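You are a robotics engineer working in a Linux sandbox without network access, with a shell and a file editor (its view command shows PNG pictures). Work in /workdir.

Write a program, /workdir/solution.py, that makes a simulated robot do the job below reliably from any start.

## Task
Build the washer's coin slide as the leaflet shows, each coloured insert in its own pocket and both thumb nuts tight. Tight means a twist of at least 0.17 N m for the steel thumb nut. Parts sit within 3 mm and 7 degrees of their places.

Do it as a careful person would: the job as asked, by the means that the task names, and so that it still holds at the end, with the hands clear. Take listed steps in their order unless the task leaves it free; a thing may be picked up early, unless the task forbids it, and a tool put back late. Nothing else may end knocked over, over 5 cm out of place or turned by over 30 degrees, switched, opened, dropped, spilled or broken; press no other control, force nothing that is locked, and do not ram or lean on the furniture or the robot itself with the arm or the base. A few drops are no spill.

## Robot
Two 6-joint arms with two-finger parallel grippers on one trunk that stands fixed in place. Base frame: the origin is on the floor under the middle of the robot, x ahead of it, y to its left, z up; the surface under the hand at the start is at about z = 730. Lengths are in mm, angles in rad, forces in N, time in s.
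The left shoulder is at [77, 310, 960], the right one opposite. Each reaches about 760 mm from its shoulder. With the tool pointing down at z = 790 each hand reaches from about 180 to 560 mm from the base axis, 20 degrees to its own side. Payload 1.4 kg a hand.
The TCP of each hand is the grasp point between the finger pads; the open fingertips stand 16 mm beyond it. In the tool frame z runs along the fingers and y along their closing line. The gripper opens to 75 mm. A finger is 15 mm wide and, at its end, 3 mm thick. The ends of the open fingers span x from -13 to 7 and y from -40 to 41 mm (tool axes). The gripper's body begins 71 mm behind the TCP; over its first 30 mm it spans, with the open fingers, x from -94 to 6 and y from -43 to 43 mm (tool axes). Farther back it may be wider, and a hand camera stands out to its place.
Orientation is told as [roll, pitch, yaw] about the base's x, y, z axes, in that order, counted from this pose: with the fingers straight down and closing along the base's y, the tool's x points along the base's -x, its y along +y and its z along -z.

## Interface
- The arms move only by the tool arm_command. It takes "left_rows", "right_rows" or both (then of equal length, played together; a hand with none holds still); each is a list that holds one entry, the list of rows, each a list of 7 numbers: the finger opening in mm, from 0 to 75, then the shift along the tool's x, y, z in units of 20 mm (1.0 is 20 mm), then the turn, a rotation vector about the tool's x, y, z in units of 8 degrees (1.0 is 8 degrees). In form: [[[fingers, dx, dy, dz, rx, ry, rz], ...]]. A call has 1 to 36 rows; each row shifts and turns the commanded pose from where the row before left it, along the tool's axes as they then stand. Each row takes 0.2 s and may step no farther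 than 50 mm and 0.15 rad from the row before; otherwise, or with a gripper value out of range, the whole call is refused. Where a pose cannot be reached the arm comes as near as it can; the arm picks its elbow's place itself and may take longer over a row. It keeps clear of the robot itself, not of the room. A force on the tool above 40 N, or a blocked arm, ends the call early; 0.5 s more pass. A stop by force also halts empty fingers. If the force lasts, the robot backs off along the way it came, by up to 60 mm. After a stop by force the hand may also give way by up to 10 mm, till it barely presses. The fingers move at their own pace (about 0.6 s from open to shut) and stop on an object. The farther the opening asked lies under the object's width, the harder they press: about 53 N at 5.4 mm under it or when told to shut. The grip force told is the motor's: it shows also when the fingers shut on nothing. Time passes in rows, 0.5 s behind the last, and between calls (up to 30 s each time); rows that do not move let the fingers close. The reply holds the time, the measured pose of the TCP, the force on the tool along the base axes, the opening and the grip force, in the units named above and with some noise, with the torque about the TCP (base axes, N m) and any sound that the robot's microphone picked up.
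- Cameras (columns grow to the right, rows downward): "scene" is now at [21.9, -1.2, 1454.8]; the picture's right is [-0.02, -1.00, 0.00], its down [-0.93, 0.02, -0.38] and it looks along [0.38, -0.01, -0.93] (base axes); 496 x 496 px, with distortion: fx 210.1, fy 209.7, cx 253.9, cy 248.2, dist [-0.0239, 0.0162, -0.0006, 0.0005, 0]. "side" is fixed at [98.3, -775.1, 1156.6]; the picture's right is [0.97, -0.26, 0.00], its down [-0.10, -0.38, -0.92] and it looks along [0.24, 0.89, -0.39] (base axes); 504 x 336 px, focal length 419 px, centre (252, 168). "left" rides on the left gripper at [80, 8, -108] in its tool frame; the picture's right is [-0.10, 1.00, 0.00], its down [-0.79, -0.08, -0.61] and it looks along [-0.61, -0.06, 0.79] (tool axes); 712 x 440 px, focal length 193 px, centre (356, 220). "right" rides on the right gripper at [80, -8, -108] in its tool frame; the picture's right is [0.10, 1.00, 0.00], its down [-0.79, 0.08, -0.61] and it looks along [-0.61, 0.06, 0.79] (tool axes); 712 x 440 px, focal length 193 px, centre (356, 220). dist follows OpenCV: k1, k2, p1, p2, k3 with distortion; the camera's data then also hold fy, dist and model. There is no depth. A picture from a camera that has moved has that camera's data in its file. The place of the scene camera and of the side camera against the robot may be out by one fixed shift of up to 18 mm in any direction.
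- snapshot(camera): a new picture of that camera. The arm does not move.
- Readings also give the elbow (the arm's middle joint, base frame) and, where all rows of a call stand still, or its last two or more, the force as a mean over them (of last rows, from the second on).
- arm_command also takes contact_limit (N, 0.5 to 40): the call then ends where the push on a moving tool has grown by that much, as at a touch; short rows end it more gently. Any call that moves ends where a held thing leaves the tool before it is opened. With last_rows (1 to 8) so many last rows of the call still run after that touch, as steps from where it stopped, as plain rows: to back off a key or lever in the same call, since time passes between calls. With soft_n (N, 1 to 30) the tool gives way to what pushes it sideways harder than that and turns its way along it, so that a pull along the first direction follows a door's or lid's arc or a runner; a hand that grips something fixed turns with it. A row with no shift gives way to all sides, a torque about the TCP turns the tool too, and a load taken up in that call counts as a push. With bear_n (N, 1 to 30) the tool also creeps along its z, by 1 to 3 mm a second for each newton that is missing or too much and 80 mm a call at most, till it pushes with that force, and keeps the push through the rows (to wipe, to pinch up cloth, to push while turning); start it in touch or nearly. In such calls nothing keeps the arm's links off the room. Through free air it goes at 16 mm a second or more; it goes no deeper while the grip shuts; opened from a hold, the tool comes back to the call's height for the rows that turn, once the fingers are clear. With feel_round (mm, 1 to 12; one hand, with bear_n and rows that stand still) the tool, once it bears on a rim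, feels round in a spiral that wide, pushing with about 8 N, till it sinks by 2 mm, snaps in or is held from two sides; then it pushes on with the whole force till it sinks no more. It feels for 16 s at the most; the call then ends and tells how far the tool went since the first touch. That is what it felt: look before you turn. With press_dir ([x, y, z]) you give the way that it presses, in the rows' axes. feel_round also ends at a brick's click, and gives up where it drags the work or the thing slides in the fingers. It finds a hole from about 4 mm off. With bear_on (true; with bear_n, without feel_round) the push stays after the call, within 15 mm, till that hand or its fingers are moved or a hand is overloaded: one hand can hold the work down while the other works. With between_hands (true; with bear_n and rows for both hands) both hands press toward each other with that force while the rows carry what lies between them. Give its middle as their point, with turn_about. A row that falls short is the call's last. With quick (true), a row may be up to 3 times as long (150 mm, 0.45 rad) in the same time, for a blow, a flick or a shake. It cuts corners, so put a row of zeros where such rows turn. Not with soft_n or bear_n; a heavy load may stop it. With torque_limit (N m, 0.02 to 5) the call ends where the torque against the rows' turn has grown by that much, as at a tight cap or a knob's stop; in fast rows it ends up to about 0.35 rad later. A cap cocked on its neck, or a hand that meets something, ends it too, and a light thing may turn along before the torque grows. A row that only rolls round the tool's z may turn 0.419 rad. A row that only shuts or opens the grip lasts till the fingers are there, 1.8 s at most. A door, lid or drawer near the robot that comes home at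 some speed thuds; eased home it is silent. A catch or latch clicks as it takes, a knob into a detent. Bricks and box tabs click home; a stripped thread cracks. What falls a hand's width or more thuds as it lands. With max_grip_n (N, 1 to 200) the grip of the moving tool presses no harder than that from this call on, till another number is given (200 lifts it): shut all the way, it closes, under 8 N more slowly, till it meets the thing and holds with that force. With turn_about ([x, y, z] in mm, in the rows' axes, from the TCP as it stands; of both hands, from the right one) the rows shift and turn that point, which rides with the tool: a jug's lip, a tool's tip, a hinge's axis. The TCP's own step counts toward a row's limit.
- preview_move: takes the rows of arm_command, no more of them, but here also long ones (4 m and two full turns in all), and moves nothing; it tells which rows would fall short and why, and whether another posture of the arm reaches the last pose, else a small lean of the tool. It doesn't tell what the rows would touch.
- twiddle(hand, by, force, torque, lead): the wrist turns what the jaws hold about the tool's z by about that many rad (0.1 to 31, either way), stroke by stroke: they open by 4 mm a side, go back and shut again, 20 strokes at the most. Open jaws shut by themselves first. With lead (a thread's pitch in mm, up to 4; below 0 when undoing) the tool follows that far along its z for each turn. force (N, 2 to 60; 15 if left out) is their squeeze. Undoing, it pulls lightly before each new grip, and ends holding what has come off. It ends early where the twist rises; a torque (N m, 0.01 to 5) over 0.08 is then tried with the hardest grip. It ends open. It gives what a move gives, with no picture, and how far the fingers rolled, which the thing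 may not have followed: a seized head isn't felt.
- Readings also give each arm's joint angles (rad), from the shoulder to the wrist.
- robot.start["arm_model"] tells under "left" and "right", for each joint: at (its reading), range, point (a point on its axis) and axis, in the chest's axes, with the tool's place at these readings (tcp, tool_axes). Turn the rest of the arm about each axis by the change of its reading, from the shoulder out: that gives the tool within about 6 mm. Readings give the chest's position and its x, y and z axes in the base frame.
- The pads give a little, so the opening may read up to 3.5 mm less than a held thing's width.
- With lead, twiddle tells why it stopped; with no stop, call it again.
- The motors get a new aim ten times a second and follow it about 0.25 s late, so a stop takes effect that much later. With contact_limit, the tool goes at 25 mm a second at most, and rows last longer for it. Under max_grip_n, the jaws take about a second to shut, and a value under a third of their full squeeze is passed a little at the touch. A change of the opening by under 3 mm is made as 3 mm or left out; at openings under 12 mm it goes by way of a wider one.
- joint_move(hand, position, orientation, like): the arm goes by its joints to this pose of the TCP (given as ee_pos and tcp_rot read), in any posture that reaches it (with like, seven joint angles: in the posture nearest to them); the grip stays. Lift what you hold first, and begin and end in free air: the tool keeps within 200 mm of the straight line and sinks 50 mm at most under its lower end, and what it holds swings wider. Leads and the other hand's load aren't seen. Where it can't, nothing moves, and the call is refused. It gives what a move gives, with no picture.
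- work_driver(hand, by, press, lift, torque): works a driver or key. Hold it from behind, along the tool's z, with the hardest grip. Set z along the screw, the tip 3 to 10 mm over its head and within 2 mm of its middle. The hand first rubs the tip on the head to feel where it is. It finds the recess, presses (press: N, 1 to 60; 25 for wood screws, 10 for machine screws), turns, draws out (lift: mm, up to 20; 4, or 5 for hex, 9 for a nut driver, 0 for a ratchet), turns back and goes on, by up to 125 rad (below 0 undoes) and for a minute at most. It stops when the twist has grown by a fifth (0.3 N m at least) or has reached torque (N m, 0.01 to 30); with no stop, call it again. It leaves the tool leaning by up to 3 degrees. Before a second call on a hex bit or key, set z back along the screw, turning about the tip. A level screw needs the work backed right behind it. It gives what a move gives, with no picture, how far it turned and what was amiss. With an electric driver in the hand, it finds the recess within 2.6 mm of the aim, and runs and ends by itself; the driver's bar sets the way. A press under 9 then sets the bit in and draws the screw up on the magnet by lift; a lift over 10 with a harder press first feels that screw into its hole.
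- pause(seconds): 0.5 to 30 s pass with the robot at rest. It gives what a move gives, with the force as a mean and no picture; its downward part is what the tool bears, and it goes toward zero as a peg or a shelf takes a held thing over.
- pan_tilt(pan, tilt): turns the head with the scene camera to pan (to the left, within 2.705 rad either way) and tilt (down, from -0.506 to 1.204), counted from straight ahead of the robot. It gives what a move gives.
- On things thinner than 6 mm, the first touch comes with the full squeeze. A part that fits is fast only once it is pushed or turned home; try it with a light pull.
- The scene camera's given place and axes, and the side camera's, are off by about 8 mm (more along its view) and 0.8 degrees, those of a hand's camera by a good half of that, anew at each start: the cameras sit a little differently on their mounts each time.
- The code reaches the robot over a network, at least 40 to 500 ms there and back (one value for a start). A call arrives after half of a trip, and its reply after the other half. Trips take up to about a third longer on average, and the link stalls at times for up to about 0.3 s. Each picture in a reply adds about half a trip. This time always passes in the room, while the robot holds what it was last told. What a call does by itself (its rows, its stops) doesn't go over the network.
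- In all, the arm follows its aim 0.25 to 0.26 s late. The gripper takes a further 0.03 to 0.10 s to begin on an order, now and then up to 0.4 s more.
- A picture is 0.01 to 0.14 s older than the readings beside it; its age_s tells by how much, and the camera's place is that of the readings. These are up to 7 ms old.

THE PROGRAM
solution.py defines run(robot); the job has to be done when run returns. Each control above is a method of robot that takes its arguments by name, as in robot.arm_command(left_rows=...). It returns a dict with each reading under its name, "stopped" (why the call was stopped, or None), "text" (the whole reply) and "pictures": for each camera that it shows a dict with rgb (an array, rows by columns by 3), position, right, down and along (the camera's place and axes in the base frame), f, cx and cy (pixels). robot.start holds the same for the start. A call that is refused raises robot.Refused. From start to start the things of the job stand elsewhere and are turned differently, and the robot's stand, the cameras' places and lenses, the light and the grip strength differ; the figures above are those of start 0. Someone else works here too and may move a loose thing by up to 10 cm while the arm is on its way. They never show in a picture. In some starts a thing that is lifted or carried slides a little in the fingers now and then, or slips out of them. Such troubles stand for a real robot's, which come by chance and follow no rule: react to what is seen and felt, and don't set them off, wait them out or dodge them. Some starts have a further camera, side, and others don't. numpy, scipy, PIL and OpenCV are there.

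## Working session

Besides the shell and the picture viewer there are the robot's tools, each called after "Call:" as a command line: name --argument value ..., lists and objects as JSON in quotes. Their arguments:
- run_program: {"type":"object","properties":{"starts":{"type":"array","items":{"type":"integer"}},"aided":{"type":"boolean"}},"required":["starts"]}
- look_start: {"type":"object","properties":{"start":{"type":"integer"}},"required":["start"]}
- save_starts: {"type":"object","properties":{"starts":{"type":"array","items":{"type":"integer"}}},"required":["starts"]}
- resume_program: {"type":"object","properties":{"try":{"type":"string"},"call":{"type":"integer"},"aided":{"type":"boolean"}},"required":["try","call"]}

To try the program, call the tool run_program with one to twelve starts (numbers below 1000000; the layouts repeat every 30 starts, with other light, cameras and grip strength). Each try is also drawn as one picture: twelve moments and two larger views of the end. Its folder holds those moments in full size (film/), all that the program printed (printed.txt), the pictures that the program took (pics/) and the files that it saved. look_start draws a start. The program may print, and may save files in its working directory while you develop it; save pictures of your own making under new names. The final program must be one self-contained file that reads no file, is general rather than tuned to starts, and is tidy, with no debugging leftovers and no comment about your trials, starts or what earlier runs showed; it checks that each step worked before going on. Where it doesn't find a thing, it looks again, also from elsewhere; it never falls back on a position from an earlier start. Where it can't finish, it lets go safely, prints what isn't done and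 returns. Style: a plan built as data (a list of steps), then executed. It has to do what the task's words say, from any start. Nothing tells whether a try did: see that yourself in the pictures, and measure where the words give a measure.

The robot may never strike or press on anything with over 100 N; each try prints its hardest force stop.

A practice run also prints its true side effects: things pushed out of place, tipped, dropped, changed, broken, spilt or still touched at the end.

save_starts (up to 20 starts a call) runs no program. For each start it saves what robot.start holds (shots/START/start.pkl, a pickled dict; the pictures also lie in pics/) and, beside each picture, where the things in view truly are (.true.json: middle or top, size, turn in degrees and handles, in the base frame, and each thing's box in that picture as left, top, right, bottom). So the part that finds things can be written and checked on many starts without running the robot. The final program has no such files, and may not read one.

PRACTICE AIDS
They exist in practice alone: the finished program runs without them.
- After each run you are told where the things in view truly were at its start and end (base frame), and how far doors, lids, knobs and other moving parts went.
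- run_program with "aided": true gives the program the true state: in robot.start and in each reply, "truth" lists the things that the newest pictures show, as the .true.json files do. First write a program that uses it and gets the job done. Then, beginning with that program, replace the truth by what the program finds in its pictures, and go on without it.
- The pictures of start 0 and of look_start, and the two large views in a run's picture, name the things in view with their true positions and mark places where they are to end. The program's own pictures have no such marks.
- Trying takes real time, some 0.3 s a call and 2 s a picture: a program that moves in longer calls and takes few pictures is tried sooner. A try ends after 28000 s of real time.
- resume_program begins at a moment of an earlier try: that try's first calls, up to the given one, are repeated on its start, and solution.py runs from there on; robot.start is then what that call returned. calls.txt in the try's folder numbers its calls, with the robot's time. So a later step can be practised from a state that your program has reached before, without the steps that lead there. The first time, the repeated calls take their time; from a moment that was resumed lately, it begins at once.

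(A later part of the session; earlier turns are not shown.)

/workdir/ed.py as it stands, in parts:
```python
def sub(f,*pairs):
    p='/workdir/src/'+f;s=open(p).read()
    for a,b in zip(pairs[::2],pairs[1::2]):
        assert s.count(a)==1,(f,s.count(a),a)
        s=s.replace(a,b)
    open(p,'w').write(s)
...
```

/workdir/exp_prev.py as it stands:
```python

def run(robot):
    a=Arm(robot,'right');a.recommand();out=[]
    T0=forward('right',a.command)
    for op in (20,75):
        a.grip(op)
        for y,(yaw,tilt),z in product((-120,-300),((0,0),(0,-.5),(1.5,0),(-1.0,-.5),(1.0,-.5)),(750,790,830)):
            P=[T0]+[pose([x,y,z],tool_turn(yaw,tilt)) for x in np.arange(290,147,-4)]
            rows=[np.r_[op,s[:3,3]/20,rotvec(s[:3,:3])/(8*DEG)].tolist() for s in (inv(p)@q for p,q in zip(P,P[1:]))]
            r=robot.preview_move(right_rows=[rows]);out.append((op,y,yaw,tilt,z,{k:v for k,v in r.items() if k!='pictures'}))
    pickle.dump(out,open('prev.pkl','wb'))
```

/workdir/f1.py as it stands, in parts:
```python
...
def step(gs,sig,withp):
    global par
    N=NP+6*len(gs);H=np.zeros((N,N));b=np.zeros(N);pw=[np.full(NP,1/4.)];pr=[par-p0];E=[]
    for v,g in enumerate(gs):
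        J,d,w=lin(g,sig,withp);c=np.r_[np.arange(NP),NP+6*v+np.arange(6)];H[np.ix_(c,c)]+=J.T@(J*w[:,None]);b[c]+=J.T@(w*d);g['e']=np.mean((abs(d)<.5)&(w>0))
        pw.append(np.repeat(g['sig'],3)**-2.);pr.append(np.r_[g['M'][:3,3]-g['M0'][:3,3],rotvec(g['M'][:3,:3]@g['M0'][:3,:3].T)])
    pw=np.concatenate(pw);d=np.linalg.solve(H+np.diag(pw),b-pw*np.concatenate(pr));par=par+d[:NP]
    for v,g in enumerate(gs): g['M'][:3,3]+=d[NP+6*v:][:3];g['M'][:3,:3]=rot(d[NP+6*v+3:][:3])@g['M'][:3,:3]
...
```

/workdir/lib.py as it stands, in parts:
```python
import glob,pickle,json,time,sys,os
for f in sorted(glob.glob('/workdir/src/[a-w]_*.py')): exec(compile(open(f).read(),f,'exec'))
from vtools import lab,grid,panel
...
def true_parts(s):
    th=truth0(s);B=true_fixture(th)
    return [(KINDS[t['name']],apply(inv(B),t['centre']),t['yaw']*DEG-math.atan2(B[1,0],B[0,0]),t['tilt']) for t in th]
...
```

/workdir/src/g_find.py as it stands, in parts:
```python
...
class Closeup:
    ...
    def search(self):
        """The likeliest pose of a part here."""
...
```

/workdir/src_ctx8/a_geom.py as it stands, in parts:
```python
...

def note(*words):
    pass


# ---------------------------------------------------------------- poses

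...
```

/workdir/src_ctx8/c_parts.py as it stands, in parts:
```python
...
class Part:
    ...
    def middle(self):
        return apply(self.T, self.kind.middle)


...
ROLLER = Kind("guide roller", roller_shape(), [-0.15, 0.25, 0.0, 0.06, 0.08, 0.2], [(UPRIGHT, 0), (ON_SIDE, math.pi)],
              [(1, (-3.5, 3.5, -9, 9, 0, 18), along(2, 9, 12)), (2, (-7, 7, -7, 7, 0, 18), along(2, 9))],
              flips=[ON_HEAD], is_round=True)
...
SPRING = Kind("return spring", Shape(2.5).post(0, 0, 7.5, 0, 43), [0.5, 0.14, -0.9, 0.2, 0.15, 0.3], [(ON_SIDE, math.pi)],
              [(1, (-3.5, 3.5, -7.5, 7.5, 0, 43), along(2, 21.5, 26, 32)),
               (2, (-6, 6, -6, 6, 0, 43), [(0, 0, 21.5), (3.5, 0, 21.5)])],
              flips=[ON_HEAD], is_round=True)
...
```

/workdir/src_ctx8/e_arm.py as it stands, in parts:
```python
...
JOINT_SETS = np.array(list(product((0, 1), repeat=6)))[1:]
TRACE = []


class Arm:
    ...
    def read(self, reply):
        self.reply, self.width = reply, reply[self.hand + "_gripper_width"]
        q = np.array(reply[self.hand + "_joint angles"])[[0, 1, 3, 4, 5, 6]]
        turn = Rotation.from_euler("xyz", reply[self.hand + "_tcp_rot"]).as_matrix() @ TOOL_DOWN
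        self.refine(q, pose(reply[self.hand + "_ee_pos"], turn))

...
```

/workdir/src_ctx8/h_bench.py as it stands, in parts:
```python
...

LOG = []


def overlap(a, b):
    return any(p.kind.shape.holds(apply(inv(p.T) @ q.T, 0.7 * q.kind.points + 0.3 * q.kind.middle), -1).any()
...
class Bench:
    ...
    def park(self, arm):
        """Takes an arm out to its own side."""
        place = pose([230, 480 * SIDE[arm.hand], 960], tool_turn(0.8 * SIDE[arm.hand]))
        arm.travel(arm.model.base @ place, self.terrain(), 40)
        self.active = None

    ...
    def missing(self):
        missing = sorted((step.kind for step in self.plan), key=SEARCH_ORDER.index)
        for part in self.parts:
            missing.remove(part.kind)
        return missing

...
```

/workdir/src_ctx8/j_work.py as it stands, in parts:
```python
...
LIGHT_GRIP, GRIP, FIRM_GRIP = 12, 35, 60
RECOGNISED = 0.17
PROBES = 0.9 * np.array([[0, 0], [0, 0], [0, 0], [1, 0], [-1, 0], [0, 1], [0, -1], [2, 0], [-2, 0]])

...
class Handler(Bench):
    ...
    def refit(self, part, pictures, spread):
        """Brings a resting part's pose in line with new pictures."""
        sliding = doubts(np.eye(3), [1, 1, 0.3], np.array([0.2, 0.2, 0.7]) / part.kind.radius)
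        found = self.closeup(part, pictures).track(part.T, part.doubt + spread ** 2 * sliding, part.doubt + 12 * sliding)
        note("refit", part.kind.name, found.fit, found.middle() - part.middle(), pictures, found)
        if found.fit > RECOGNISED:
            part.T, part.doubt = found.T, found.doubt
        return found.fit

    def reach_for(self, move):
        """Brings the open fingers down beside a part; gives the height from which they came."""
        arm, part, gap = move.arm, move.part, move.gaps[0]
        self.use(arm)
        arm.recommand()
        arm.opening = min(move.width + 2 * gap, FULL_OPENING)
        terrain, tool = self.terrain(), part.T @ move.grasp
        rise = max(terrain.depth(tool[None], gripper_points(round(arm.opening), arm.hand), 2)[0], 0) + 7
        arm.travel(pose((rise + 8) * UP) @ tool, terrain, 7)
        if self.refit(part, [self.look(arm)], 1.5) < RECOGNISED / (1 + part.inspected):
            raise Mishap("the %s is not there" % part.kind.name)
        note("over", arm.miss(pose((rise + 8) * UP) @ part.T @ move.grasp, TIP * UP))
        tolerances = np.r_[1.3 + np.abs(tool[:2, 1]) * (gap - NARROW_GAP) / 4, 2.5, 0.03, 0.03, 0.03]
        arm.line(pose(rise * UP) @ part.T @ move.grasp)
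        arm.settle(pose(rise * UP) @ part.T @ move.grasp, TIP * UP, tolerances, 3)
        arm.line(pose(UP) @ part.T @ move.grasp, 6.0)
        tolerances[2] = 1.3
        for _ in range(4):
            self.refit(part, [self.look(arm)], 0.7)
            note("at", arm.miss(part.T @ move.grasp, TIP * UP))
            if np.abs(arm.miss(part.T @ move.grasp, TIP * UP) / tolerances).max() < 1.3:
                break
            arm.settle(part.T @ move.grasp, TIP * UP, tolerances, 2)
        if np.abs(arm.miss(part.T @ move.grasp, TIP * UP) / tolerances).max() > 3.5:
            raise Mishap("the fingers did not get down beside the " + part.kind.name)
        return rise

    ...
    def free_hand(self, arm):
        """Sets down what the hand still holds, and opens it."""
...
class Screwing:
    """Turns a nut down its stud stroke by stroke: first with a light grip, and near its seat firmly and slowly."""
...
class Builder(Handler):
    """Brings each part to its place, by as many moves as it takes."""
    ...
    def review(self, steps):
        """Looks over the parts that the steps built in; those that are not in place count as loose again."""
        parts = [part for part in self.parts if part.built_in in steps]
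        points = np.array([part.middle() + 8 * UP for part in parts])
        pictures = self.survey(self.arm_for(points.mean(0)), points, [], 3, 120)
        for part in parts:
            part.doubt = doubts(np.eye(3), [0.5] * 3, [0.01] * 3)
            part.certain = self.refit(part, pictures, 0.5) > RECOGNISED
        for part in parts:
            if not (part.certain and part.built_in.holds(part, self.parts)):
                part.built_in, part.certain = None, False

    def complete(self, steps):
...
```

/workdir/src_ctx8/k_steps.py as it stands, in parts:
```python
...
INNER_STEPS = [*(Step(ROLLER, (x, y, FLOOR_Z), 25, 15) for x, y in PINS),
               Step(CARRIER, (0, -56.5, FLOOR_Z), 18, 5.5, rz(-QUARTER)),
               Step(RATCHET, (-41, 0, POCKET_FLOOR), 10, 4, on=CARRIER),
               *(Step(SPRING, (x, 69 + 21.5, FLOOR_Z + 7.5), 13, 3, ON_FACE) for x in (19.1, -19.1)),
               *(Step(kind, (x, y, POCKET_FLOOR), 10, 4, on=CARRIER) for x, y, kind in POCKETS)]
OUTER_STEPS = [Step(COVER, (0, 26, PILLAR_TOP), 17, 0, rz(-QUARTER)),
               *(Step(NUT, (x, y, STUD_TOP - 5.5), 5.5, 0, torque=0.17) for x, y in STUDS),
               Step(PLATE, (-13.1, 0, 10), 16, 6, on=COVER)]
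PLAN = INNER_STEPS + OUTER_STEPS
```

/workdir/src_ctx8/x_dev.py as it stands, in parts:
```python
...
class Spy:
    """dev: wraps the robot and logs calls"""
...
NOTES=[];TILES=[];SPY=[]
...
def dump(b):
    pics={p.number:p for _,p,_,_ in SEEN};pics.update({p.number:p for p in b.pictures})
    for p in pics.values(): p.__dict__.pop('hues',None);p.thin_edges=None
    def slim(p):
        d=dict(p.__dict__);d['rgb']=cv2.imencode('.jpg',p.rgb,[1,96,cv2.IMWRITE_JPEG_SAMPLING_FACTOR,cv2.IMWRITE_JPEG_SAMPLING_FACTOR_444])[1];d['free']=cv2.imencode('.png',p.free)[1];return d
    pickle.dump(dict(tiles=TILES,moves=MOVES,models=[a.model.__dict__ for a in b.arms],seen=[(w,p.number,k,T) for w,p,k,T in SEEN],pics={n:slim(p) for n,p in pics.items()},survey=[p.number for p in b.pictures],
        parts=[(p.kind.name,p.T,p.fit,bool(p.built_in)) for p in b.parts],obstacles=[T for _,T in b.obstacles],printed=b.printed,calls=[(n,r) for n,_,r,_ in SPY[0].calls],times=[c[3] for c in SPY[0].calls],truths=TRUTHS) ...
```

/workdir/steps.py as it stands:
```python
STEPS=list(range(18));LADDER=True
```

```bash
cd /workdir && export OMP_NUM_THREADS=1 OPENBLAS_NUM_THREADS=1 && cat > e2.py <<'EOF'
from ed import *
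sub('j_work.py','RECOGNISED = 0.17\n','GLIMPSED, RECOGNISED = 0.17, 0.23\n',
 '''        if found.fit > RECOGNISED:
            part.T, part.doubt = found.T, found.doubt''','''        if found.fit > GLIMPSED:
            part.T, part.doubt = found.T, found.doubt''',
 '< RECOGNISED / (1 + part.inspected)','< GLIMPSED / (1 + part.inspected)',
 'self.refit(part, pictures, 0.5) > RECOGNISED','self.refit(part, pictures, 0.5) > GLIMPSED')
s=open('src/j_work.py').read()
s+='''
    def stand_clear(self):
        if self.active:
            if self.active.held or not self.active.opening:
                self.free_hand(self.active)
            self.park(self.active)
'''
open('src/j_work.py','w').write(s)
open('src/l_run.py','w').write('''

def run(robot):
    builder = Builder(robot, PLAN)
    try:
        builder.explore()
        builder.complete(INNER_STEPS)
        builder.complete(OUTER_STEPS)
    except (Unfinished, robot.Refused) as trouble:
        print("Stopped:", trouble)
    finally:
        builder.stand_clear()
    undone = [step.kind.name for step in builder.undone(PLAN)]
    print("Not done: " + ", ".join(undone) if undone else "The coin slide is built and both nuts are tight.")
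''')
EOF
python e2.py && cat > exp_a.py <<'EOF'

_run=run
def run(robot):
    import traceback
    robot=Spy(robot);SPY.append(robot);t0=time.process_time();t1=time.time();B=[]
    _explore,_carry=Builder.explore,Builder.carry_out
    def explore(b):
        B.append(b);_explore(b);note('missing',[k.name for k in b.missing()],'leaflet',b.obstacles[0][1][:3,3])
        for p in b.parts: note('found',p.kind.name,p.fit,p.middle(),p.T[2,:3],[],p)
    def carry(b,s):
        try: _carry(b,s)
        except Unfinished as e:
            note('UNFINISHED',e);print(e)
            if not GO_ON: raise
            for l in (INNER_STEPS,OUTER_STEPS):
                if s in l: l.remove(s)
        note('TIME',s.kind.name,round(time.time()-t1),round(time.process_time()-t0))
    Builder.explore,Builder.carry_out=explore,carry
    if not TIGHTEN: Screwing.tighten=lambda s,t:None
    for l in (INNER_STEPS,OUTER_STEPS): l[:]=[s for s in l if PLAN.index(s) in STEPS]
    _complete=Builder.complete;Builder.complete=lambda b,steps:steps and _complete(b,steps)
    try: _run(robot)
    except Exception: note(traceback.format_exc()[-1200:]);print(NOTES[-1][-300:])
    dump(B[0])
    print('cpu',round(time.process_time()-t0),'real',round(time.time()-t1),'mishaps',[n for n in NOTES if 'MISHAP' in n])
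EOF
echo 'STEPS=list(range(18));TIGHTEN=False;GO_ON=True' > steps.py; ./mk.sh exp_a.py steps.py; python names.py; cat > final.py <<'EOF'
import glob,re
s=''.join(open(f).read() for f in sorted(glob.glob('/workdir/src/[a-w]_*.py')))
s=s.replace('def note(*words):\n    pass\n\n\n','').replace('LOG = []\n\n\n','').replace('TRACE = []\n','')
s=''.join(l for l in s.splitlines(True) if not re.match(r'\s*(note\(|TRACE\.|LOG\.)',l))
assert not re.search(r'\bnote\(|TRACE|LOG\b',s)
compile(s,'final','exec');open('/workdir/final_solution.py','w').write(s);print(len(s.splitlines()),'lines; longest',max(map(len,s.splitlines())))
EOF
python final.py
python - <<'EOF'
from lib import *
for s in range(30):
    print(s,[(k.name[:7],tl,c.round().astype(int).tolist()) for k,c,y,tl in true_parts(s) if tl>5 and k not in (SPRING,) and not (k is ROLLER and tl>170)])
EOF
```

```text
undefined set()
unused {'__getattr__', '__init__'}
unknown attrs set()
2395 lines; longest 128
0 [('coin ca', 10, [-184, -34, 25]), ('guide r', 90, [-33, 336, -1]), ('black i', 90, [139, -306, 3]), ('blue in', 90, [-93, -381, -6]), ('chute c', 7, [-137, 252, 20])]
1 [('guide r', 90, [136, 278, -1]), ('ratchet', 21, [-237, -300, 9]), ('yellow ', 90, [-239, -101, 3]), ('yellow ', 90, [40, -387, -6])]
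2 []
3 []
4 [('black i', 90, [98, -383, -6]), ('chute c', 7, [-139, 300, 14])]
5 [('guide r', 90, [-252, 209, -1]), ('ratchet', 90, [-195, -373, -4])]
6 []
7 [('guide r', 90, [-143, 319, -1]), ('guide r', 90, [128, 213, -1]), ('ratchet', 90, [-250, -287, -4]), ('chute c', 7, [-178, 207, 21])]
8 [('guide r', 90, [57, 333, -1]), ('ratchet', 18, [-162, -367, 7]), ('chute c', 13, [-207, 247, 19])]
9 [('guide r', 90, [137, 197, -1]), ('chute c', 7, [-144, 264, 18])]
10 [('blue in', 90, [-85, -385, -6]), ('yellow ', 90, [-206, -379, -6])]
11 [('coin ca', 9, [-199, -42, 22]), ('guide r', 90, [-27, 330, -1]), ('ratchet', 90, [-252, -320, -4]), ('blue in', 90, [-28, -384, 3]), ('black i', 90, [-2, -376, -6])]
12 [('guide r', 90, [-72, 328, -1]), ('guide r', 90, [110, 323, -1]), ('ratchet', 19, [-140, -365, 8]), ('yellow ', 90, [16, -376, -6])]
13 [('coin ca', 9, [-212, -169, 20]), ('guide r', 90, [72, 318, -1]), ('chute c', 8, [-63, 304, 15])]
14 [('yellow ', 90, [132, -301, -6])]
15 [('yellow ', 90, [-209, -369, -6])]
16 [('guide r', 90, [-256, 128, -1]), ('black i', 90, [-77, -388, 3])]
17 [('guide r', 90, [84, 336, -1]), ('ratchet', 90, [74, -378, -4]), ('chute c', 7, [-149, 252, 20])]
18 [('ratchet', 180, [24, -388, 0]), ('yellow ', 90, [125, -14, -6])]
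19 [('chute c', 7, [-197, 280, 16])]
20 [('chute c', 7, [-155, 296, 14])]
21 [('guide r', 90, [26, 326, -1]), ('guide r', 90, [-29, 328, -1]), ('ratchet', 180, [-61, -384, 0]), ('chute c', 7, [-163, 292, 15])]
22 [('green i', 90, [-166, -378, -6]), ('chute c', 7, [-142, 274, 17])]
23 [('guide r', 90, [132, 140, -1]), ('ratchet', 90, [133, -302, -4]), ('chute c', 11, [-75, 287, 17])]
24 [('guide r', 90, [-84, 327, -1]), ('black i', 90, [-110, -390, 3])]
25 [('ratchet', 90, [-73, -378, -4])]
26 []
27 [('coin ca', 9, [-200, -25, 22]), ('ratchet', 23, [37, -360, 9]), ('chute c', 7, [-133, 285, 16])]
28 [('ratchet', 90, [42, -377, -4]), ('black i', 90, [-92, -291, 4])]
29 [('guide r', 90, [81, 329, -1]), ('yellow ', 90, [131, -266, -6]), ('chute c', 7, [-144, 257, 19])]
```

Call:
run_program --starts '[18,22,24,28]' --aided true

```text
start 18: the program ran to its end; ended at 4127 s after 2260 calls; force stops 0; side effects: none; picture: runs/024_start18/film.png
truly, at the start (base frame, mm): coin carrier middle [247.0, -39.0, 765.0], turned -86.0 degrees; guide roller middle [455.0, 180.0, 749.0], turned -60.0 degrees; guide roller middle [372.0, 314.0, 739.0], turned 169.0 degrees; guide roller middle [390.0, 161.0, 749.0], turned 48.0 degrees; guide roller middle [343.0, 275.0, 749.0], turned -61.0 degrees; return spring middle [441.0, 227.0, 748.0], turned -160.0 degrees; return spring middle [322.0, 204.0, 748.0], turned 41.0 degrees; ratchet bar middle [449.0, -383.0, 740.0], turned -30.0 degrees; yellow coin insert middle [524.0, -3.0, 734.0], turned 94.0 degrees; black blank insert middle [268.0, -220.0, 753.0], turned 84.0 degrees; blue coin insert middle [510.0, -39.0, 753.0], turned 17.0 degrees; green coin insert middle [187.0, -156.0, 753.0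], turned 39.0 degrees; black blank insert middle [229.0, -219.0, 753.0], turned 162.0 degrees; yellow coin insert middle [304.0, 2.0, 753.0], turned -169.0 degrees; chute cover middle [237.0, 182.0, 761.0], turned -86.0 degrees; price plate middle [297.0, -296.0, 761.0], turned -86.0 degrees
truly, at the end (base frame, mm): coin carrier middle [409.0, -54.0, 777.0], turned -86.0 degrees; guide roller middle [368.0, -31.0, 769.0], turned 161.0 degrees; guide roller middle [442.0, 34.0, 769.0], turned -42.0 degrees; guide roller middle [446.0, -25.0, 769.0], turned -155.0 degrees; guide roller middle [365.0, 29.0, 769.0], turned -117.0 degrees; return spring middle [382.0, 69.0, 768.0], turned 94.0 degrees; return spring middle [420.0, 71.0, 768.0], turned -86.0 degrees; ratchet bar middle [406.0, -13.0, 773.0], turned -86.0 degrees; yellow coin insert middle [390.0, -62.0, 776.0], turned -87.0 degrees; black blank insert middle [393.0, -108.0, 776.0], turned -86.0 degrees; blue coin insert middle [409.0, -61.0, 776.0], turned 93.0 degrees; green coin insert middle [412.0, -108.0, 776.0], turned 94.0 degrees; black blank insert middle [428.0, -60.0, 776.0], turned 93.0 degrees; yellow coin insert middle [430.0, -106.0, 776.0], turned 93.0 degrees; chute cover middle [402.0, 28.0, 799.0], turned -85.0 degrees; price plate middle [429.0, 269.0, 742.0], turned -78.0 degrees
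the price plate would not go to its place
Not done: price plate
cpu 392 real 8859 mishaps ['390 MISHAP the coin carrier did not go in', '763 MISHAP the ratchet bar slid too far in the fingers', '818 MISHAP the fingers did not get down beside the ratchet bar', '846 MISHAP the fingers did not get down beside the ratchet bar', '2140 MISHAP there is no way to take the price plate', '2189 MISHAP there is no way to take the price plate', '2197 MISHAP there is no way to take the price plate', '2205 MISHAP there is no way to take the price plate', '2213 MISHAP there is no way to take the price plate', '2221 MISHAP there is no way to take the price plate', '2229 MISHAP there is no way to take the price plate', '2237 MISHAP there is no way to take the price plate', '2245 MISHAP there is no way to take the price plate']

start 22: the program ran to its end; ended at 1262 s after 800 calls; force stops 0; side effects: none; picture: runs/024_start22/film.png
truly, at the start (base frame, mm): coin carrier middle [431.0, 159.0, 765.0], turned 107.0 degrees; guide roller middle [657.0, 256.0, 749.0], turned 9.0 degrees; guide roller middle [560.0, 325.0, 749.0], turned 69.0 degrees; guide roller middle [314.0, 282.0, 739.0], turned -2.0 degrees; guide roller middle [499.0, 277.0, 749.0], turned -143.0 degrees; return spring middle [650.0, 364.0, 748.0], turned -41.0 degrees; return spring middle [344.0, 93.0, 748.0], turned 116.0 degrees; ratchet bar middle [396.0, -245.0, 750.0], turned 13.0 degrees; yellow coin insert middle [599.0, -152.0, 753.0], turned 23.0 degrees; black blank insert middle [471.0, 7.0, 753.0], turned -55.0 degrees; blue coin insert middle [638.0, -224.0, 753.0], turned -40.0 degrees; green coin insert middle [436.0, -294.0, 734.0], turned 24.0 degrees; black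 blank insert middle [684.0, -25.0, 753.0], turned -112.0 degrees; yellow coin insert middle [429.0, -131.0, 753.0], turned -83.0 degrees; chute cover middle [403.0, 357.0, 757.0], turned -177.0 degrees; price plate middle [472.0, -203.0, 761.0], turned -85.0 degrees
truly, at the end (base frame, mm): coin carrier middle [574.0, 40.0, 777.0], turned -85.0 degrees; guide roller middle [610.0, 70.0, 769.0], turned 6.0 degrees; guide roller middle [533.0, 63.0, 769.0], turned 50.0 degrees; guide roller middle [606.0, 129.0, 769.0], turned -79.0 degrees; guide roller middle [528.0, 123.0, 769.0], turned -10.0 degrees; return spring middle [545.0, 163.0, 768.0], turned -85.0 degrees; return spring middle [583.0, 167.0, 768.0], turned 95.0 degrees; ratchet bar middle [570.0, 81.0, 773.0], turned 95.0 degrees; yellow coin insert middle [556.0, 31.0, 776.0], turned 95.0 degrees; black blank insert middle [594.0, 35.0, 776.0], turned -85.0 degrees; blue coin insert middle [575.0, 33.0, 776.0], turned -85.0 degrees; green coin insert middle [579.0, -13.0, 776.0], turned 94.0 degrees; black blank insert middle [560.0, -14.0, 776.0], turned -85.0 degrees; yellow coin insert middle [598.0, -11.0, 776.0], turned -85.0 degrees; chute cover middle [568.0, 122.0, 799.0], turned -85.0 degrees; price plate middle [567.0, 135.0, 817.0], turned -85.0 degrees
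The coin slide is built and both nuts are tight.
cpu 99 real 2234 mishaps []

start 24: the program ran to its end; ended at 1837 s after 1023 calls; force stops 0; side effects: none; picture: runs/024_start24/film.png
truly, at the start (base frame, mm): coin carrier middle [368.0, -37.0, 765.0], turned -91.0 degrees; guide roller middle [530.0, 126.0, 749.0], turned -4.0 degrees; guide roller middle [427.0, -13.0, 749.0], turned 153.0 degrees; guide roller middle [624.0, 123.0, 749.0], turned 20.0 degrees; guide roller middle [445.0, 319.0, 739.0], turned -3.0 degrees; return spring middle [570.0, 273.0, 748.0], turned 155.0 degrees; return spring middle [649.0, 229.0, 738.0], turned 85.0 degrees; ratchet bar middle [613.0, -169.0, 750.0], turned -86.0 degrees; yellow coin insert middle [428.0, -49.0, 753.0], turned -135.0 degrees; black blank insert middle [277.0, -163.0, 743.0], turned 142.0 degrees; blue coin insert middle [624.0, -12.0, 753.0], turned 28.0 degrees; green coin insert middle [276.0, -55.0, 743.0], turned -36.0 degrees; black blank insert middle [406.0, -398.0, 743.0], turned 1.0 degrees; yellow coin insert middle [318.0, -237.0, 753.0], turned -47.0 degrees; chute cover middle [378.0, 184.0, 761.0], turned -91.0 degrees; price plate middle [396.0, -298.0, 761.0], turned -91.0 degrees
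truly, at the end (base frame, mm): coin carrier middle [523.0, -67.0, 777.0], turned -91.0 degrees; guide roller middle [563.0, 18.0, 769.0], turned -156.0 degrees; guide roller middle [485.0, 20.0, 769.0], turned -58.0 degrees; guide roller middle [484.0, -40.0, 769.0], turned -76.0 degrees; return spring middle [544.0, 59.0, 768.0], turned 89.0 degrees; ratchet bar middle [524.0, -26.0, 773.0], turned -90.0 degrees; yellow coin insert middle [503.0, -74.0, 776.0], turned -90.0 degrees; black blank insert middle [542.0, -75.0, 776.0], turned -91.0 degrees; blue coin insert middle [523.0, -74.0, 776.0], turned 89.0 degrees; green coin insert middle [522.0, -120.0, 776.0], turned -91.0 degrees; black blank insert middle [504.0, -120.0, 776.0], turned -67.0 degrees; yellow coin insert middle [542.0, -120.0, 776.0], turned -91.0 degrees; chute cover middle [525.0, 16.0, 799.0], turned -91.0 degrees; price plate middle [525.0, 29.0, 817.0], turned -91.0 degrees; steel thumb nut middle [484.0, -10.0, 806.0], turned 42.0 degrees; steel thumb nut middle [564.0, -11.0, 806.0], turned 157.0 degrees
The coin slide is built and both nuts are tight.
cpu 130 real 3141 mishaps ['818 MISHAP the black insert did not go in']

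start 28: the program did not end by itself; ended at 12002 s after 4654 calls; force stops 2, the hardest at 44 N; side effects: slide insert5 on the floor; picture: runs/024_start28/film.png
truly, at the start (base frame, mm): coin carrier middle [266.0, 124.0, 765.0], turned -90.0 degrees; guide roller middle [526.0, 48.0, 749.0], turned -57.0 degrees; guide roller middle [292.0, 445.0, 749.0], turned -2.0 degrees; guide roller middle [371.0, 349.0, 749.0], turned -57.0 degrees; guide roller middle [418.0, 289.0, 749.0], turned 80.0 degrees; return spring middle [512.0, 447.0, 748.0], turned 54.0 degrees; return spring middle [542.0, 381.0, 745.0], turned -167.0 degrees; ratchet bar middle [462.0, -223.0, 736.0], turned 25.0 degrees; yellow coin insert middle [252.0, -198.0, 753.0], turned 3.0 degrees; black blank insert middle [328.0, -137.0, 744.0], turned -90.0 degrees; blue coin insert middle [486.0, -42.0, 753.0], turned -70.0 degrees; green coin insert middle [524.0, -152.0, 753.0], turned -176.0 degrees; black blank insert middle [192.0, -144.0, 753.0], turned -44.0 degrees; yellow coin insert middle [261.0, -73.0, 753.0], turned 132.0 degrees; chute cover middle [259.0, 342.0, 761.0], turned -14.0 degrees; price plate middle [298.0, -136.0, 761.0], turned -90.0 degrees
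truly, at the end (base frame, mm): coin carrier middle [360.0, 160.0, 777.0], turned -59.0 degrees; guide roller middle [281.0, 214.0, 769.0], turned -171.0 degrees; guide roller middle [313.0, 163.0, 769.0], turned 27.0 degrees; guide roller middle [347.0, 255.0, 769.0], turned -32.0 degrees; guide roller middle [498.0, 173.0, 739.0], turned 90.0 degrees; return spring middle [530.0, 597.0, 78.0], turned -1.0 degrees; return spring middle [310.0, 278.0, 768.0], turned 122.0 degrees; ratchet bar middle [338.0, 195.0, 773.0], turned 121.0 degrees; yellow coin insert middle [471.0, 172.0, 753.0], turned 0.0 degrees; black blank insert middle [496.0, 327.0, 734.0], turned 141.0 degrees; blue coin insert middle [464.0, 157.0, 753.0], turned -123.0 degrees; green coin insert middle [387.0, 116.0, 776.0], turned 121.0 degrees; black blank insert middle [229.0, -166.0, 13.0], turned -134.0 degrees; yellow coin insert middle [347.0, 144.0, 776.0], turned -59.0 degrees; chute cover middle [202.0, 367.0, 761.0], turned -13.0 degrees; price plate middle [245.0, -101.0, 761.0], turned -89.0 degrees
STOP 800 arm_command stopped in row 17 (left hand): the held thing left the tool; the commanded pose is now the measured one []
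STOP 893 arm_command stopped in row 18 (left hand): the held thing left the tool; the commanded pose is now the measured one []
the black insert would not go to its place
STOP 1261 arm_command stopped in row 9 (left hand): the force on the tool passed its limit at 41 N (the readings are from after the stop); the commanded pose is now the measured one []
the guide roller would not go to its place
no loose guide roller is to be seen
no loose guide roller is to be seen
no loose guide roller is to be seen
no loose coin carrier is to be seen
STOP 2415 arm_command None [('right hand out of reach, approached as far as the arm can', "row 13 (row 13: the arm would meet the robot's body; short by 5.0 mm and 0.087 rad)")]
no loose ratchet bar is to be seen
no loose return spring is to be seen
no loose return spring is to be seen
STOP 2857 arm_command None [('left hand out of reach, approached as far as the arm can', "row 1 (row 1: the arm can't take that pose from this posture; short by 0.0 mm and 0.052 rad)")]
STOP 2942 arm_command stopped in row 6 (left hand): the force on the tool passed its limit at 44 N (the readings are from after the stop); the commanded pose is now the measured one []
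the black insert would not go to its place
STOP 3519 arm_command None [('left hand out of reach, approached as far as the arm can', "row 1 (row 1: the arm can't take that pose from this posture; short by 0.0 mm and 0.052 rad)")]
STOP 4641 arm_command None [('left hand out of reach, approached as far as the arm can', "row 2 (row 2: the arm would meet the robot's body; short by 27.0 mm and 0.035 rad)")]
STOP 4644 arm_command None [('left hand out of reach, approached as far as the arm can', "row 2 (row 2: the arm would meet the robot's body; short by 33.0 mm and 0.052 rad)")]
```

```bash
cd /workdir; ls runs/024_*; for s in 28; do grep "MOVE\|MISHAP\|searched\|missing\|UNFIN\|TIME\|REST\|gone\|SLID\|inspect\|found" runs/024_start$s/notes.txt | cut -c1-190 | head -170; done
```

```text
runs/024_start18:
calls.txt
film
film.png
log.pkl
notes.txt
pics
printed.txt
solution.py

runs/024_start22:
calls.txt
film
film.png
log.pkl
notes.txt
pics
printed.txt
solution.py

runs/024_start24:
calls.txt
film
film.png
log.pkl
notes.txt
pics
printed.txt
solution.py

runs/024_start28:
calls.txt
film
film.png
notes.txt
pics
printed.txt
solution.py
54 missing [] leaflet [166 -90 0]
54 found chute cover 0.63 [-162 188 21] [-0.00 0.00 1.00] T[1 -1 0.2] tilt0
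54 found coin carrier 0.60 [-155 -30 24] [0.00 0.00 1.00] T[1 -0 0.9] tilt0
54 found price plate 0.50 [-122 -290 21] [0.00 0.00 1.00] T[0 -0 -0.1] tilt0
54 found blue insert 0.50 [65 -196 13] [-0.00 -0.00 1.00] T[1 0 -0.5] tilt0
54 found green insert 0.54 [104 -307 14] [0.00 0.00 1.00] T[0 0 -0.6] tilt0
54 found return spring 0.47 [121 228 5] [-0.95 0.04 -0.30] T[1 -2 0.1] tilt19
54 found return spring 0.60 [92 294 7] [-1.00 0.01 0.00] T[0 -1 0.7] tilt0
54 found yellow insert 0.49 [-160 -227 13] [-0.00 -0.00 1.00] T[1 -0 -0.5] tilt0
54 found yellow insert 0.51 [-168 -352 14] [-0.00 -0.00 1.00] T[0 0 -0.6] tilt0
54 found ratchet bar 0.38 [42 -378 -4] [0.00 1.00 -0.00] T[0 0 -0.1] tilt90
54 found black insert 0.62 [-228 -298 14] [-0.00 0.00 1.00] T[0 0 -0.5] tilt0
54 found black insert 0.31 [-93 -292 4] [-0.00 1.00 -0.00] T[1 0 -0.1] tilt90
54 found guide roller 0.53 [-129 291 9] [0.00 -0.00 1.00] T[1 -1 -0.0] tilt0
54 found guide roller 0.53 [105 -106 9] [0.00 -0.00 1.00] T[1 -0 -0.0] tilt0
54 found guide roller 0.55 [-50 195 9] [0.00 0.00 1.00] T[1 -0 0.0] tilt0
54 found guide roller 0.54 [-2 135 9] [0.00 -0.00 1.00] T[1 -0 -0.0] tilt0
54 found thumb nut 0.40 [-30 -332 11] [0.00 -0.00 1.00]
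54 found thumb nut 0.33 [-227 -27 11] [0.00 -0.00 1.00]
54 MOVE guide roller left [-50 195 9] True True 0.54 18.00 [0.13 -0.00 -0.99] [0.13 -0.00 -0.99]
78 TIME guide roller 328 42
78 MOVE guide roller left [-2 135 9] True True 0.62 18.00 [0.26 -0.00 -0.97] [0.26 -0.00 -0.97]
109 TIME guide roller 447 44
109 MOVE guide roller left [105 -106 9] True True 0.65 18.00 [0.26 0.00 -0.97] [0.26 -0.00 -0.97]
135 TIME guide roller 528 46
135 MOVE guide roller left [-129 291 9] True True 0.54 18.00 [0.13 -0.00 -0.99] [0.13 -0.00 -0.99]
161 TIME guide roller 590 47
161 MOVE coin carrier left [-155 -30 24] True True 0.25 13.20 [-0.00 -0.00 -1.00] [-0.00 0.00 -1.00]
208 TIME coin carrier 776 52
215 inspect ratchet bar 0.38 0.57 [-0.10 -0.14 -0.01] [0.00 1.00 -0.00] [0.00 1.00 0.00] #89(0.70) #90(0.61) #91(0.68) T[0 0 -0.1] tilt90
215 MOVE ratchet bar right [42 -378 -4] True True 3.20 51.00 [0.50 0.00 -0.87] [-0.87 0.00 -0.50]
248 inspect ratchet bar 0.33 0.44 [0.43 -0.27 0.60] [0.00 0.01 1.00] [0.00 -0.01 1.00] #102(0.65) #103(0.72) #104(0.68) T[1 -1 -1.2] tilt0
248 TIME ratchet bar 915 59
248 MOVE return spring left [121 228 5] True True 1.12 15.00 [-0.21 0.00 -0.98] [-0.50 -0.00 -0.87]
261 SLID [-0.0 1.1 -0.1|-1.1 -0.0 0.0]
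274 TIME return spring 992 62
274 MOVE return spring left [92 294 7] True True 0.66 15.00 [-0.13 0.00 -0.99] [-0.13 -0.00 -0.99]
296 TIME return spring 1064 64
296 MOVE black insert left [-228 -298 14] True True 3.90 26.00 [-0.79 0.00 -0.61] [-0.79 0.00 -0.61]
309 MISHAP the fingers missed the black insert
318 inspect black insert 0.62 0.07 [10 -11 -11] [-0.01 0.00 1.00] [0.01 0.99 0.11] #128(0.64) #129(0.46) #130(0.43) T[127 17 0.6] tilt90
326 searched [-262 -94 -432 -163] ['black insert']
333 inspect black insert 0.31 0.55 [-0.04 0.07 -0.07] [-0.00 1.00 -0.00] [0.00 1.00 -0.00] #137(0.65) #138(0.67) #139(0.77) T[1 0 -0.0] tilt90
333 MOVE black insert right [-93 -292 4] False True 6.94 26.00 [-0.00 -0.00 -1.00] [0.00 0.00 -1.00]
354 MOVE black insert left [-104 -76 4] True True 3.19 26.00 [0.52 -0.00 -0.86] [-0.87 0.00 -0.50]
370 SLID [2.1 -0.0 -1.5|0.0 -5.0 0.1]
385 inspect black insert 0.43 0.49 [-0.14 -0.44 0.13] [0.00 -0.00 1.00] [0.00 -0.00 1.00] #157(0.76) #158(0.65) #159(0.70) T[1 -0 -0.6] tilt0
385 TIME black insert 1329 92
385 MOVE yellow insert right [-168 -352 14] True True 0.72 26.00 [-0.26 0.00 -0.97] [-0.26 0.00 -0.97]
415 TIME yellow insert 1435 94
415 MOVE blue insert right [65 -196 13] True True 1.43 26.00 [-0.38 -0.00 -0.92] [-0.38 0.00 -0.92]
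439 TIME blue insert 1508 96
439 MOVE green insert right [104 -307 14] True True 0.59 26.00 [-0.26 -0.00 -0.97] [-0.26 0.00 -0.97]
464 TIME green insert 1583 98
464 MOVE yellow insert left [-160 -227 13] True True 0.68 26.00 [-0.38 0.00 -0.92] [-0.38 0.00 -0.92]
533 TIME yellow insert 1825 103
566 gone thumb nut [-227 -27 11]
566 searched [-260 170 -410 380] ['black insert']
609 searched [-260 200 -560 540] ['black insert']
642 searched [-260 170 -410 380] []
650 inspect black insert 0.17 0.12 [1.16 -2.41 3.66] [-0.14 -0.09 0.99] [-0.03 0.11 0.99] #276(0.73) #277(0.72) #278(0.66) T[-33 -12 7.0] tilt0
660 searched [-82 186 -183 85] []
666 inspect black insert 0.28 0.20 [-1.58 0.30 -1.18] [-0.02 0.16 0.99] [0.00 -0.00 1.00] #286(0.63) #287(0.65) #288(0.70) T[57 -151 1.6] tilt0
676 searched [-170 99 -47 222] []
676 MOVE black insert left [37 97 32] False False 0.18 12 [-0.06 0.07 -1.00] [-0.06 0.07 -1.00]
679 MISHAP the black insert is not there
687 inspect black insert 0.39 0.36 [0 -11 -16] [0.00 0.00 1.00] [0.00 1.00 -0.00] #297(0.60) #298(0.64) #299(0.65) T[-17 -150 20.0] tilt0
687 MISHAP there is no way to take the black insert
695 inspect black insert 0.36 0.43 [-0.26 -3.21 -0.00] [0.00 1.00 -0.00] [0.00 1.00 0.00] #301(0.62) #302(0.65) #303(0.64) T[-17 -147 20.0] tilt0
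695 MISHAP there is no way to take the black insert
703 inspect black insert 0.43 0.08 [-13 3 22] [0.00 1.00 0.00] [0.46 -0.04 0.88] #305(0.65) #306(0.65) #307(0.67) T[-4 -149 -2.4] tilt0
713 searched [-97 171 -51 218] ['black insert']
746 searched [-260 170 -410 380] []
746 MOVE black insert left [37 96 32] False False 0.26 12 [-0.22 -0.06 -0.97] [-0.22 -0.06 -0.97]
750 MISHAP the black insert is not there
759 inspect black insert 0.34 0.25 [-0.08 0.03 1.10] [-0.00 0.00 1.00] [-1.00 0.02 0.00] #334(0.66) #335(0.67) #336(0.64) T[-17 -159 2.4] tilt0
759 MOVE black insert left [37 96 34] False False 1.69 22 [-0.21 -0.09 -0.97] [-0.21 -0.09 -0.97]
768 MISHAP the black insert slipped
769 REST inf [50 96 34]
782 searched [-122 146 -29 239] []
789 inspect black insert 0.30 0.34 [-0.12 -0.38 -0.07] [-0.00 -0.00 1.00] [0.00 0.00 1.00] #347(0.40) #348(0.40) #349(0.48) T[73 -153 3.6] tilt0
789 MOVE black insert left [-61 95 32] True True 1.65 8.00 [-0.38 0.00 -0.92] [-0.38 0.00 -0.92]
800 MISHAP the black insert slipped
814 searched [-161 108 -201 67] []
814 MOVE black insert left [-40 56 36] True True 0.63 26.00 [-0.00 -0.00 -1.00] [-0.00 0.00 -1.00]
831 MISHAP the fingers did not get down beside the black insert
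840 inspect black insert 0.40 0.36 [-1.43 -2.80 -3.40] [-0.01 -0.01 1.00] [-0.01 0.00 1.00] #365(0.37) #366(0.37) #367(0.44) T[30 -167 4.0] tilt0
840 MOVE black insert left [-36 57 32] True True 1.13 26.00 [-0.00 0.01 -1.00] [-0.00 0.00 -1.00]
860 MISHAP the fingers did not get down beside the black insert
869 inspect black insert 0.36 0.33 [-0.44 -0.10 -0.01] [-0.00 0.00 1.00] [-0.01 -0.03 1.00] #374(0.38) #375(0.37) #376(0.38) T[31 -166 4.2] tilt0
869 MOVE black insert left [-37 55 32] True True 1.80 8.00 [0.01 -0.03 -1.00] [0.00 0.00 -1.00]
893 MISHAP the black insert slipped
914 searched [-157 111 -245 23] []
920 inspect black insert 0.29 0.21 [-2.92 3.59 -0.33] [-0.03 -0.08 1.00] [0.10 0.32 0.94] #394(0.30) #395(0.30) #396(0.30) T[45 27 14.7] tilt0
930 gone price plate [-122 -290 21]
930 gone thumb nut [-30 -332 11]
930 searched [-197 72 -359 -91] []
937 inspect black insert 0.15 0.22 [7 -5 9] [0.00 1.00 -0.00] [-0.00 -0.00 1.00] #404(0.30) #405(0.30) #406(0.30) T[8 -7 14.8] tilt0
954 gone thumb nut [-60 -238 16]
954 searched [-168 100 -316 -48] ['thumb nut']
962 inspect black insert 0.17 0.32 [-5.03 -2.23 -0.64] [-0.01 0.13 0.99] [0.13 0.25 0.96] #418(0.30) #419(0.30) #420(0.30) T[11 40 17.2] tilt0
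962 MOVE black insert right [-30 -234 19] True True 0.66 26.00 [-0.01 0.13 -0.99] [-0.26 0.00 -0.97]
982 MISHAP the fingers did not get down beside the black insert
990 inspect black insert 0.32 0.16 [-0.45 -0.02 -0.26] [0.17 0.22 0.96] [0.18 0.24 0.95] #427(0.30) #428(0.30) #429(0.30) T[17 35 16.6] tilt0
1000 searched [-170 98 -359 -91] ['thumb nut']
1000 UNFINISHED the black insert would not go to its place
1000 TIME black insert 4045 378
1013 inspect guide roller 0.61 0.02 [9 2 21] [-0.00 0.00 1.00] [-0.80 -0.15 -0.58] #441(0.30) #442(0.30) #443(0.30) T[-76 -115 -20.9] tilt0
1023 gone coin carrier [-0 -56 36]
1023 gone blue insert [0 -64 36]
1023 gone green insert [-0 -109 36]
1023 gone return spring [19 69 28]
1023 gone return spring [-19 69 28]
1023 gone yellow insert [-19 -64 36]
1023 gone yellow insert [19 -109 35]
1023 gone ratchet bar [0 -16 34]
1023 gone black insert [19 -63 37]
1023 gone guide roller [-38 -30 29]
1023 gone guide roller [-38 30 29]
1023 gone guide roller [39 -30 29]
1023 searched [-89 167 -98 158] ['coin carrier', 'blue insert', 'green insert', 'yellow insert', 'yellow insert', 'ratchet bar', 'guide roller', 'guide roller']
1029 inspect guide roller 0.20 0.12 [-2.21 2.32 0.34] [-0.79 0.17 -0.59] [-0.81 0.51 -0.27] #451(0.30) #452(0.30) #453(0.30) T[14 -15 16.0] tilt0
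1046 gone thumb nut [-227 -27 11]
1046 searched [-195 60 -251 5] ['blue insert', 'green insert', 'yellow insert', 'yellow insert', 'ratchet bar', 'guide roller', 'thumb nut']
1054 inspect guide roller 0.21 0.28 [-0.14 0.19 -0.03] [-0.01 -0.01 1.00] [0.01 -0.01 1.00] #465(0.30) #466(0.30) #467(0.30) T[1 -1 0.6] tilt0
1054 MOVE return spring left [8 -56 27] False True 1.74 15.00 [0.00 -0.00 -1.00] [-0.00 -0.00 -1.00]
1064 MISHAP the fingers missed the return spring
1072 inspect return spring 0.17 0.27 [0.02 0.56 -0.09] [-1.00 -0.00 -0.01] [-1.00 0.03 -0.00] #472(0.30) #473(0.30) #474(0.30) T[-1 -2 0.7] tilt0
1072 MOVE return spring left [8 -55 27] False True 1.79 15.00 [-0.00 -0.00 -1.00] [-0.00 0.00 -1.00]
1085 SLID [1.1 2.9 3.1|-6.0 2.3 -0.0]
1095 MOVE black insert left [4 -24 32] False True 0.42 26.00 [0.00 -0.00 -1.00] [-0.00 -0.00 -1.00]
1112 MISHAP the fingers did not get down beside the black insert
1120 inspect black insert 0.23 0.29 [-1.37 -0.62 -0.71] [0.01 0.00 1.00] [0.02 0.03 1.00] #489(0.30) #490(0.30) #491(0.30) T[-23 -168 4.8] tilt0
1120 MOVE black insert left [4 -24 31] False True 0.50 26.00 [-0.23 0.02 -0.97] [-0.26 0.00 -0.97]
1140 MISHAP the fingers did not get down beside the black insert
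1148 inspect black insert 0.29 0.37 [0.22 1.56 0.87] [0.02 0.02 1.00] [0.01 -0.01 1.00] #498(0.30) #499(0.30) #500(0.30) T[-23 -167 4.4] tilt0
1148 MOVE black insert left [5 -25 32] False True 0.69 8.00 [0.01 0.01 -1.00] [-0.00 0.00 -1.00]
1186 SLID [-1.0 -0.9 -2.6|1.9 -2.3 0.1]
1218 SLID [0.2 0.2 -0.9|6.9 -7.3 0.5]
1285 MISHAP the black insert slipped
1286 REST 0.03 [-171 112 -0]
1305 gone chute cover [-162 188 21]
1305 searched [-262 -52 -27 241] ['chute cover', 'green insert', 'yellow insert', 'yellow insert']
1305 MOVE return spring left [41 -74 28] False True 3.46 15.00 [-0.34 -0.00 -0.94] [-0.38 0.00 -0.92]
1308 MISHAP the return spring is not there
1316 inspect return spring 0.18 0.04 [-13 7 -2] [-1.00 0.02 -0.05] [-1.00 -0.04 0.05] #547(0.30) #548(0.30) #549(0.30) T[-142 194 1.3] tilt45
1326 gone thumb nut [65 -70 12]
1326 gone guide roller [95 -86 8]
1326 gone coin carrier [-37 -175 40]
1326 gone guide roller [-29 -83 28]
1326 gone guide roller [40 -119 28]
1326 searched [-97 179 -212 64] ['chute cover', 'coin carrier', 'return spring', 'yellow insert', 'guide roller', 'guide roller']
1326 MOVE guide roller left [-46 55 29] True True 0.61 18.00 [-0.26 0.00 -0.97] [-0.26 0.00 -0.97]
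1346 MISHAP the fingers did not get down beside the guide roller
1355 inspect guide roller 0.39 0.25 [0.04 -1.07 -0.50] [0.01 0.01 1.00] [0.01 0.02 1.00] #562(0.30) #563(0.30) #564(0.30) T[1 0 0.9] tilt0
1355 MOVE guide roller left [-46 54 28] True True 1.21 18.00 [0.11 0.01 -0.99] [0.13 -0.00 -0.99]
1375 MISHAP the fingers did not get down beside the guide roller
1383 inspect guide roller 0.25 0.32 [0.66 2.73 0.99] [-0.02 0.01 1.00] [-0.00 -0.01 1.00] #571(0.30) #572(0.30) #573(0.31) T[1 -1 0.0] tilt0
1383 MOVE guide roller left [-46 54 29] True True 1.02 18.00 [-0.39 -0.00 -0.92] [-0.38 0.00 -0.92]
1403 MISHAP the fingers did not get down beside the guide roller
1412 inspect guide roller 0.32 0.38 [0.12 -3.23 0.65] [0.02 0.00 1.00] [0.00 0.00 1.00] #580(0.30) #581(0.30) #582(0.30) T[1 -1 0.1] tilt0
1412 MOVE guide roller left [-46 54 29] True True 1.08 18.00 [-0.39 0.00 -0.92] [-0.38 -0.00 -0.92]
1432 MISHAP the fingers did not get down beside the guide roller
1440 inspect guide roller 0.38 0.31 [4.86 -0.05 2.34] [-0.03 -0.01 1.00] [-0.00 0.00 1.00] #589(0.30) #590(0.30) #591(0.30) T[1 -1 0.0] tilt0
1440 MOVE guide roller left [-44 54 29] True True 1.24 18.00 [0.13 0.00 -0.99] [0.13 -0.00 -0.99]
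1460 MISHAP the fingers did not get down beside the guide roller
1469 inspect guide roller 0.31 0.37 [-0.05 3.37 0.00] [0.02 0.01 1.00] [-0.00 -0.00 1.00] #598(0.30) #599(0.30) #600(0.30) T[1 -0 0.0] tilt0
1469 MOVE guide roller left [-45 53 29] True True 1.70 18.00 [-0.26 0.00 -0.97] [-0.26 -0.00 -0.97]
1528 inspect guide roller 0.02 0.13 [10 15 -0] [0.00 0.00 1.00] [-1.00 -0.02 -0.00] #617(0.30) #618(0.30) #619(0.30) T[28 -26 -29.7] tilt90
1538 gone black insert [-60 -3 22]
```

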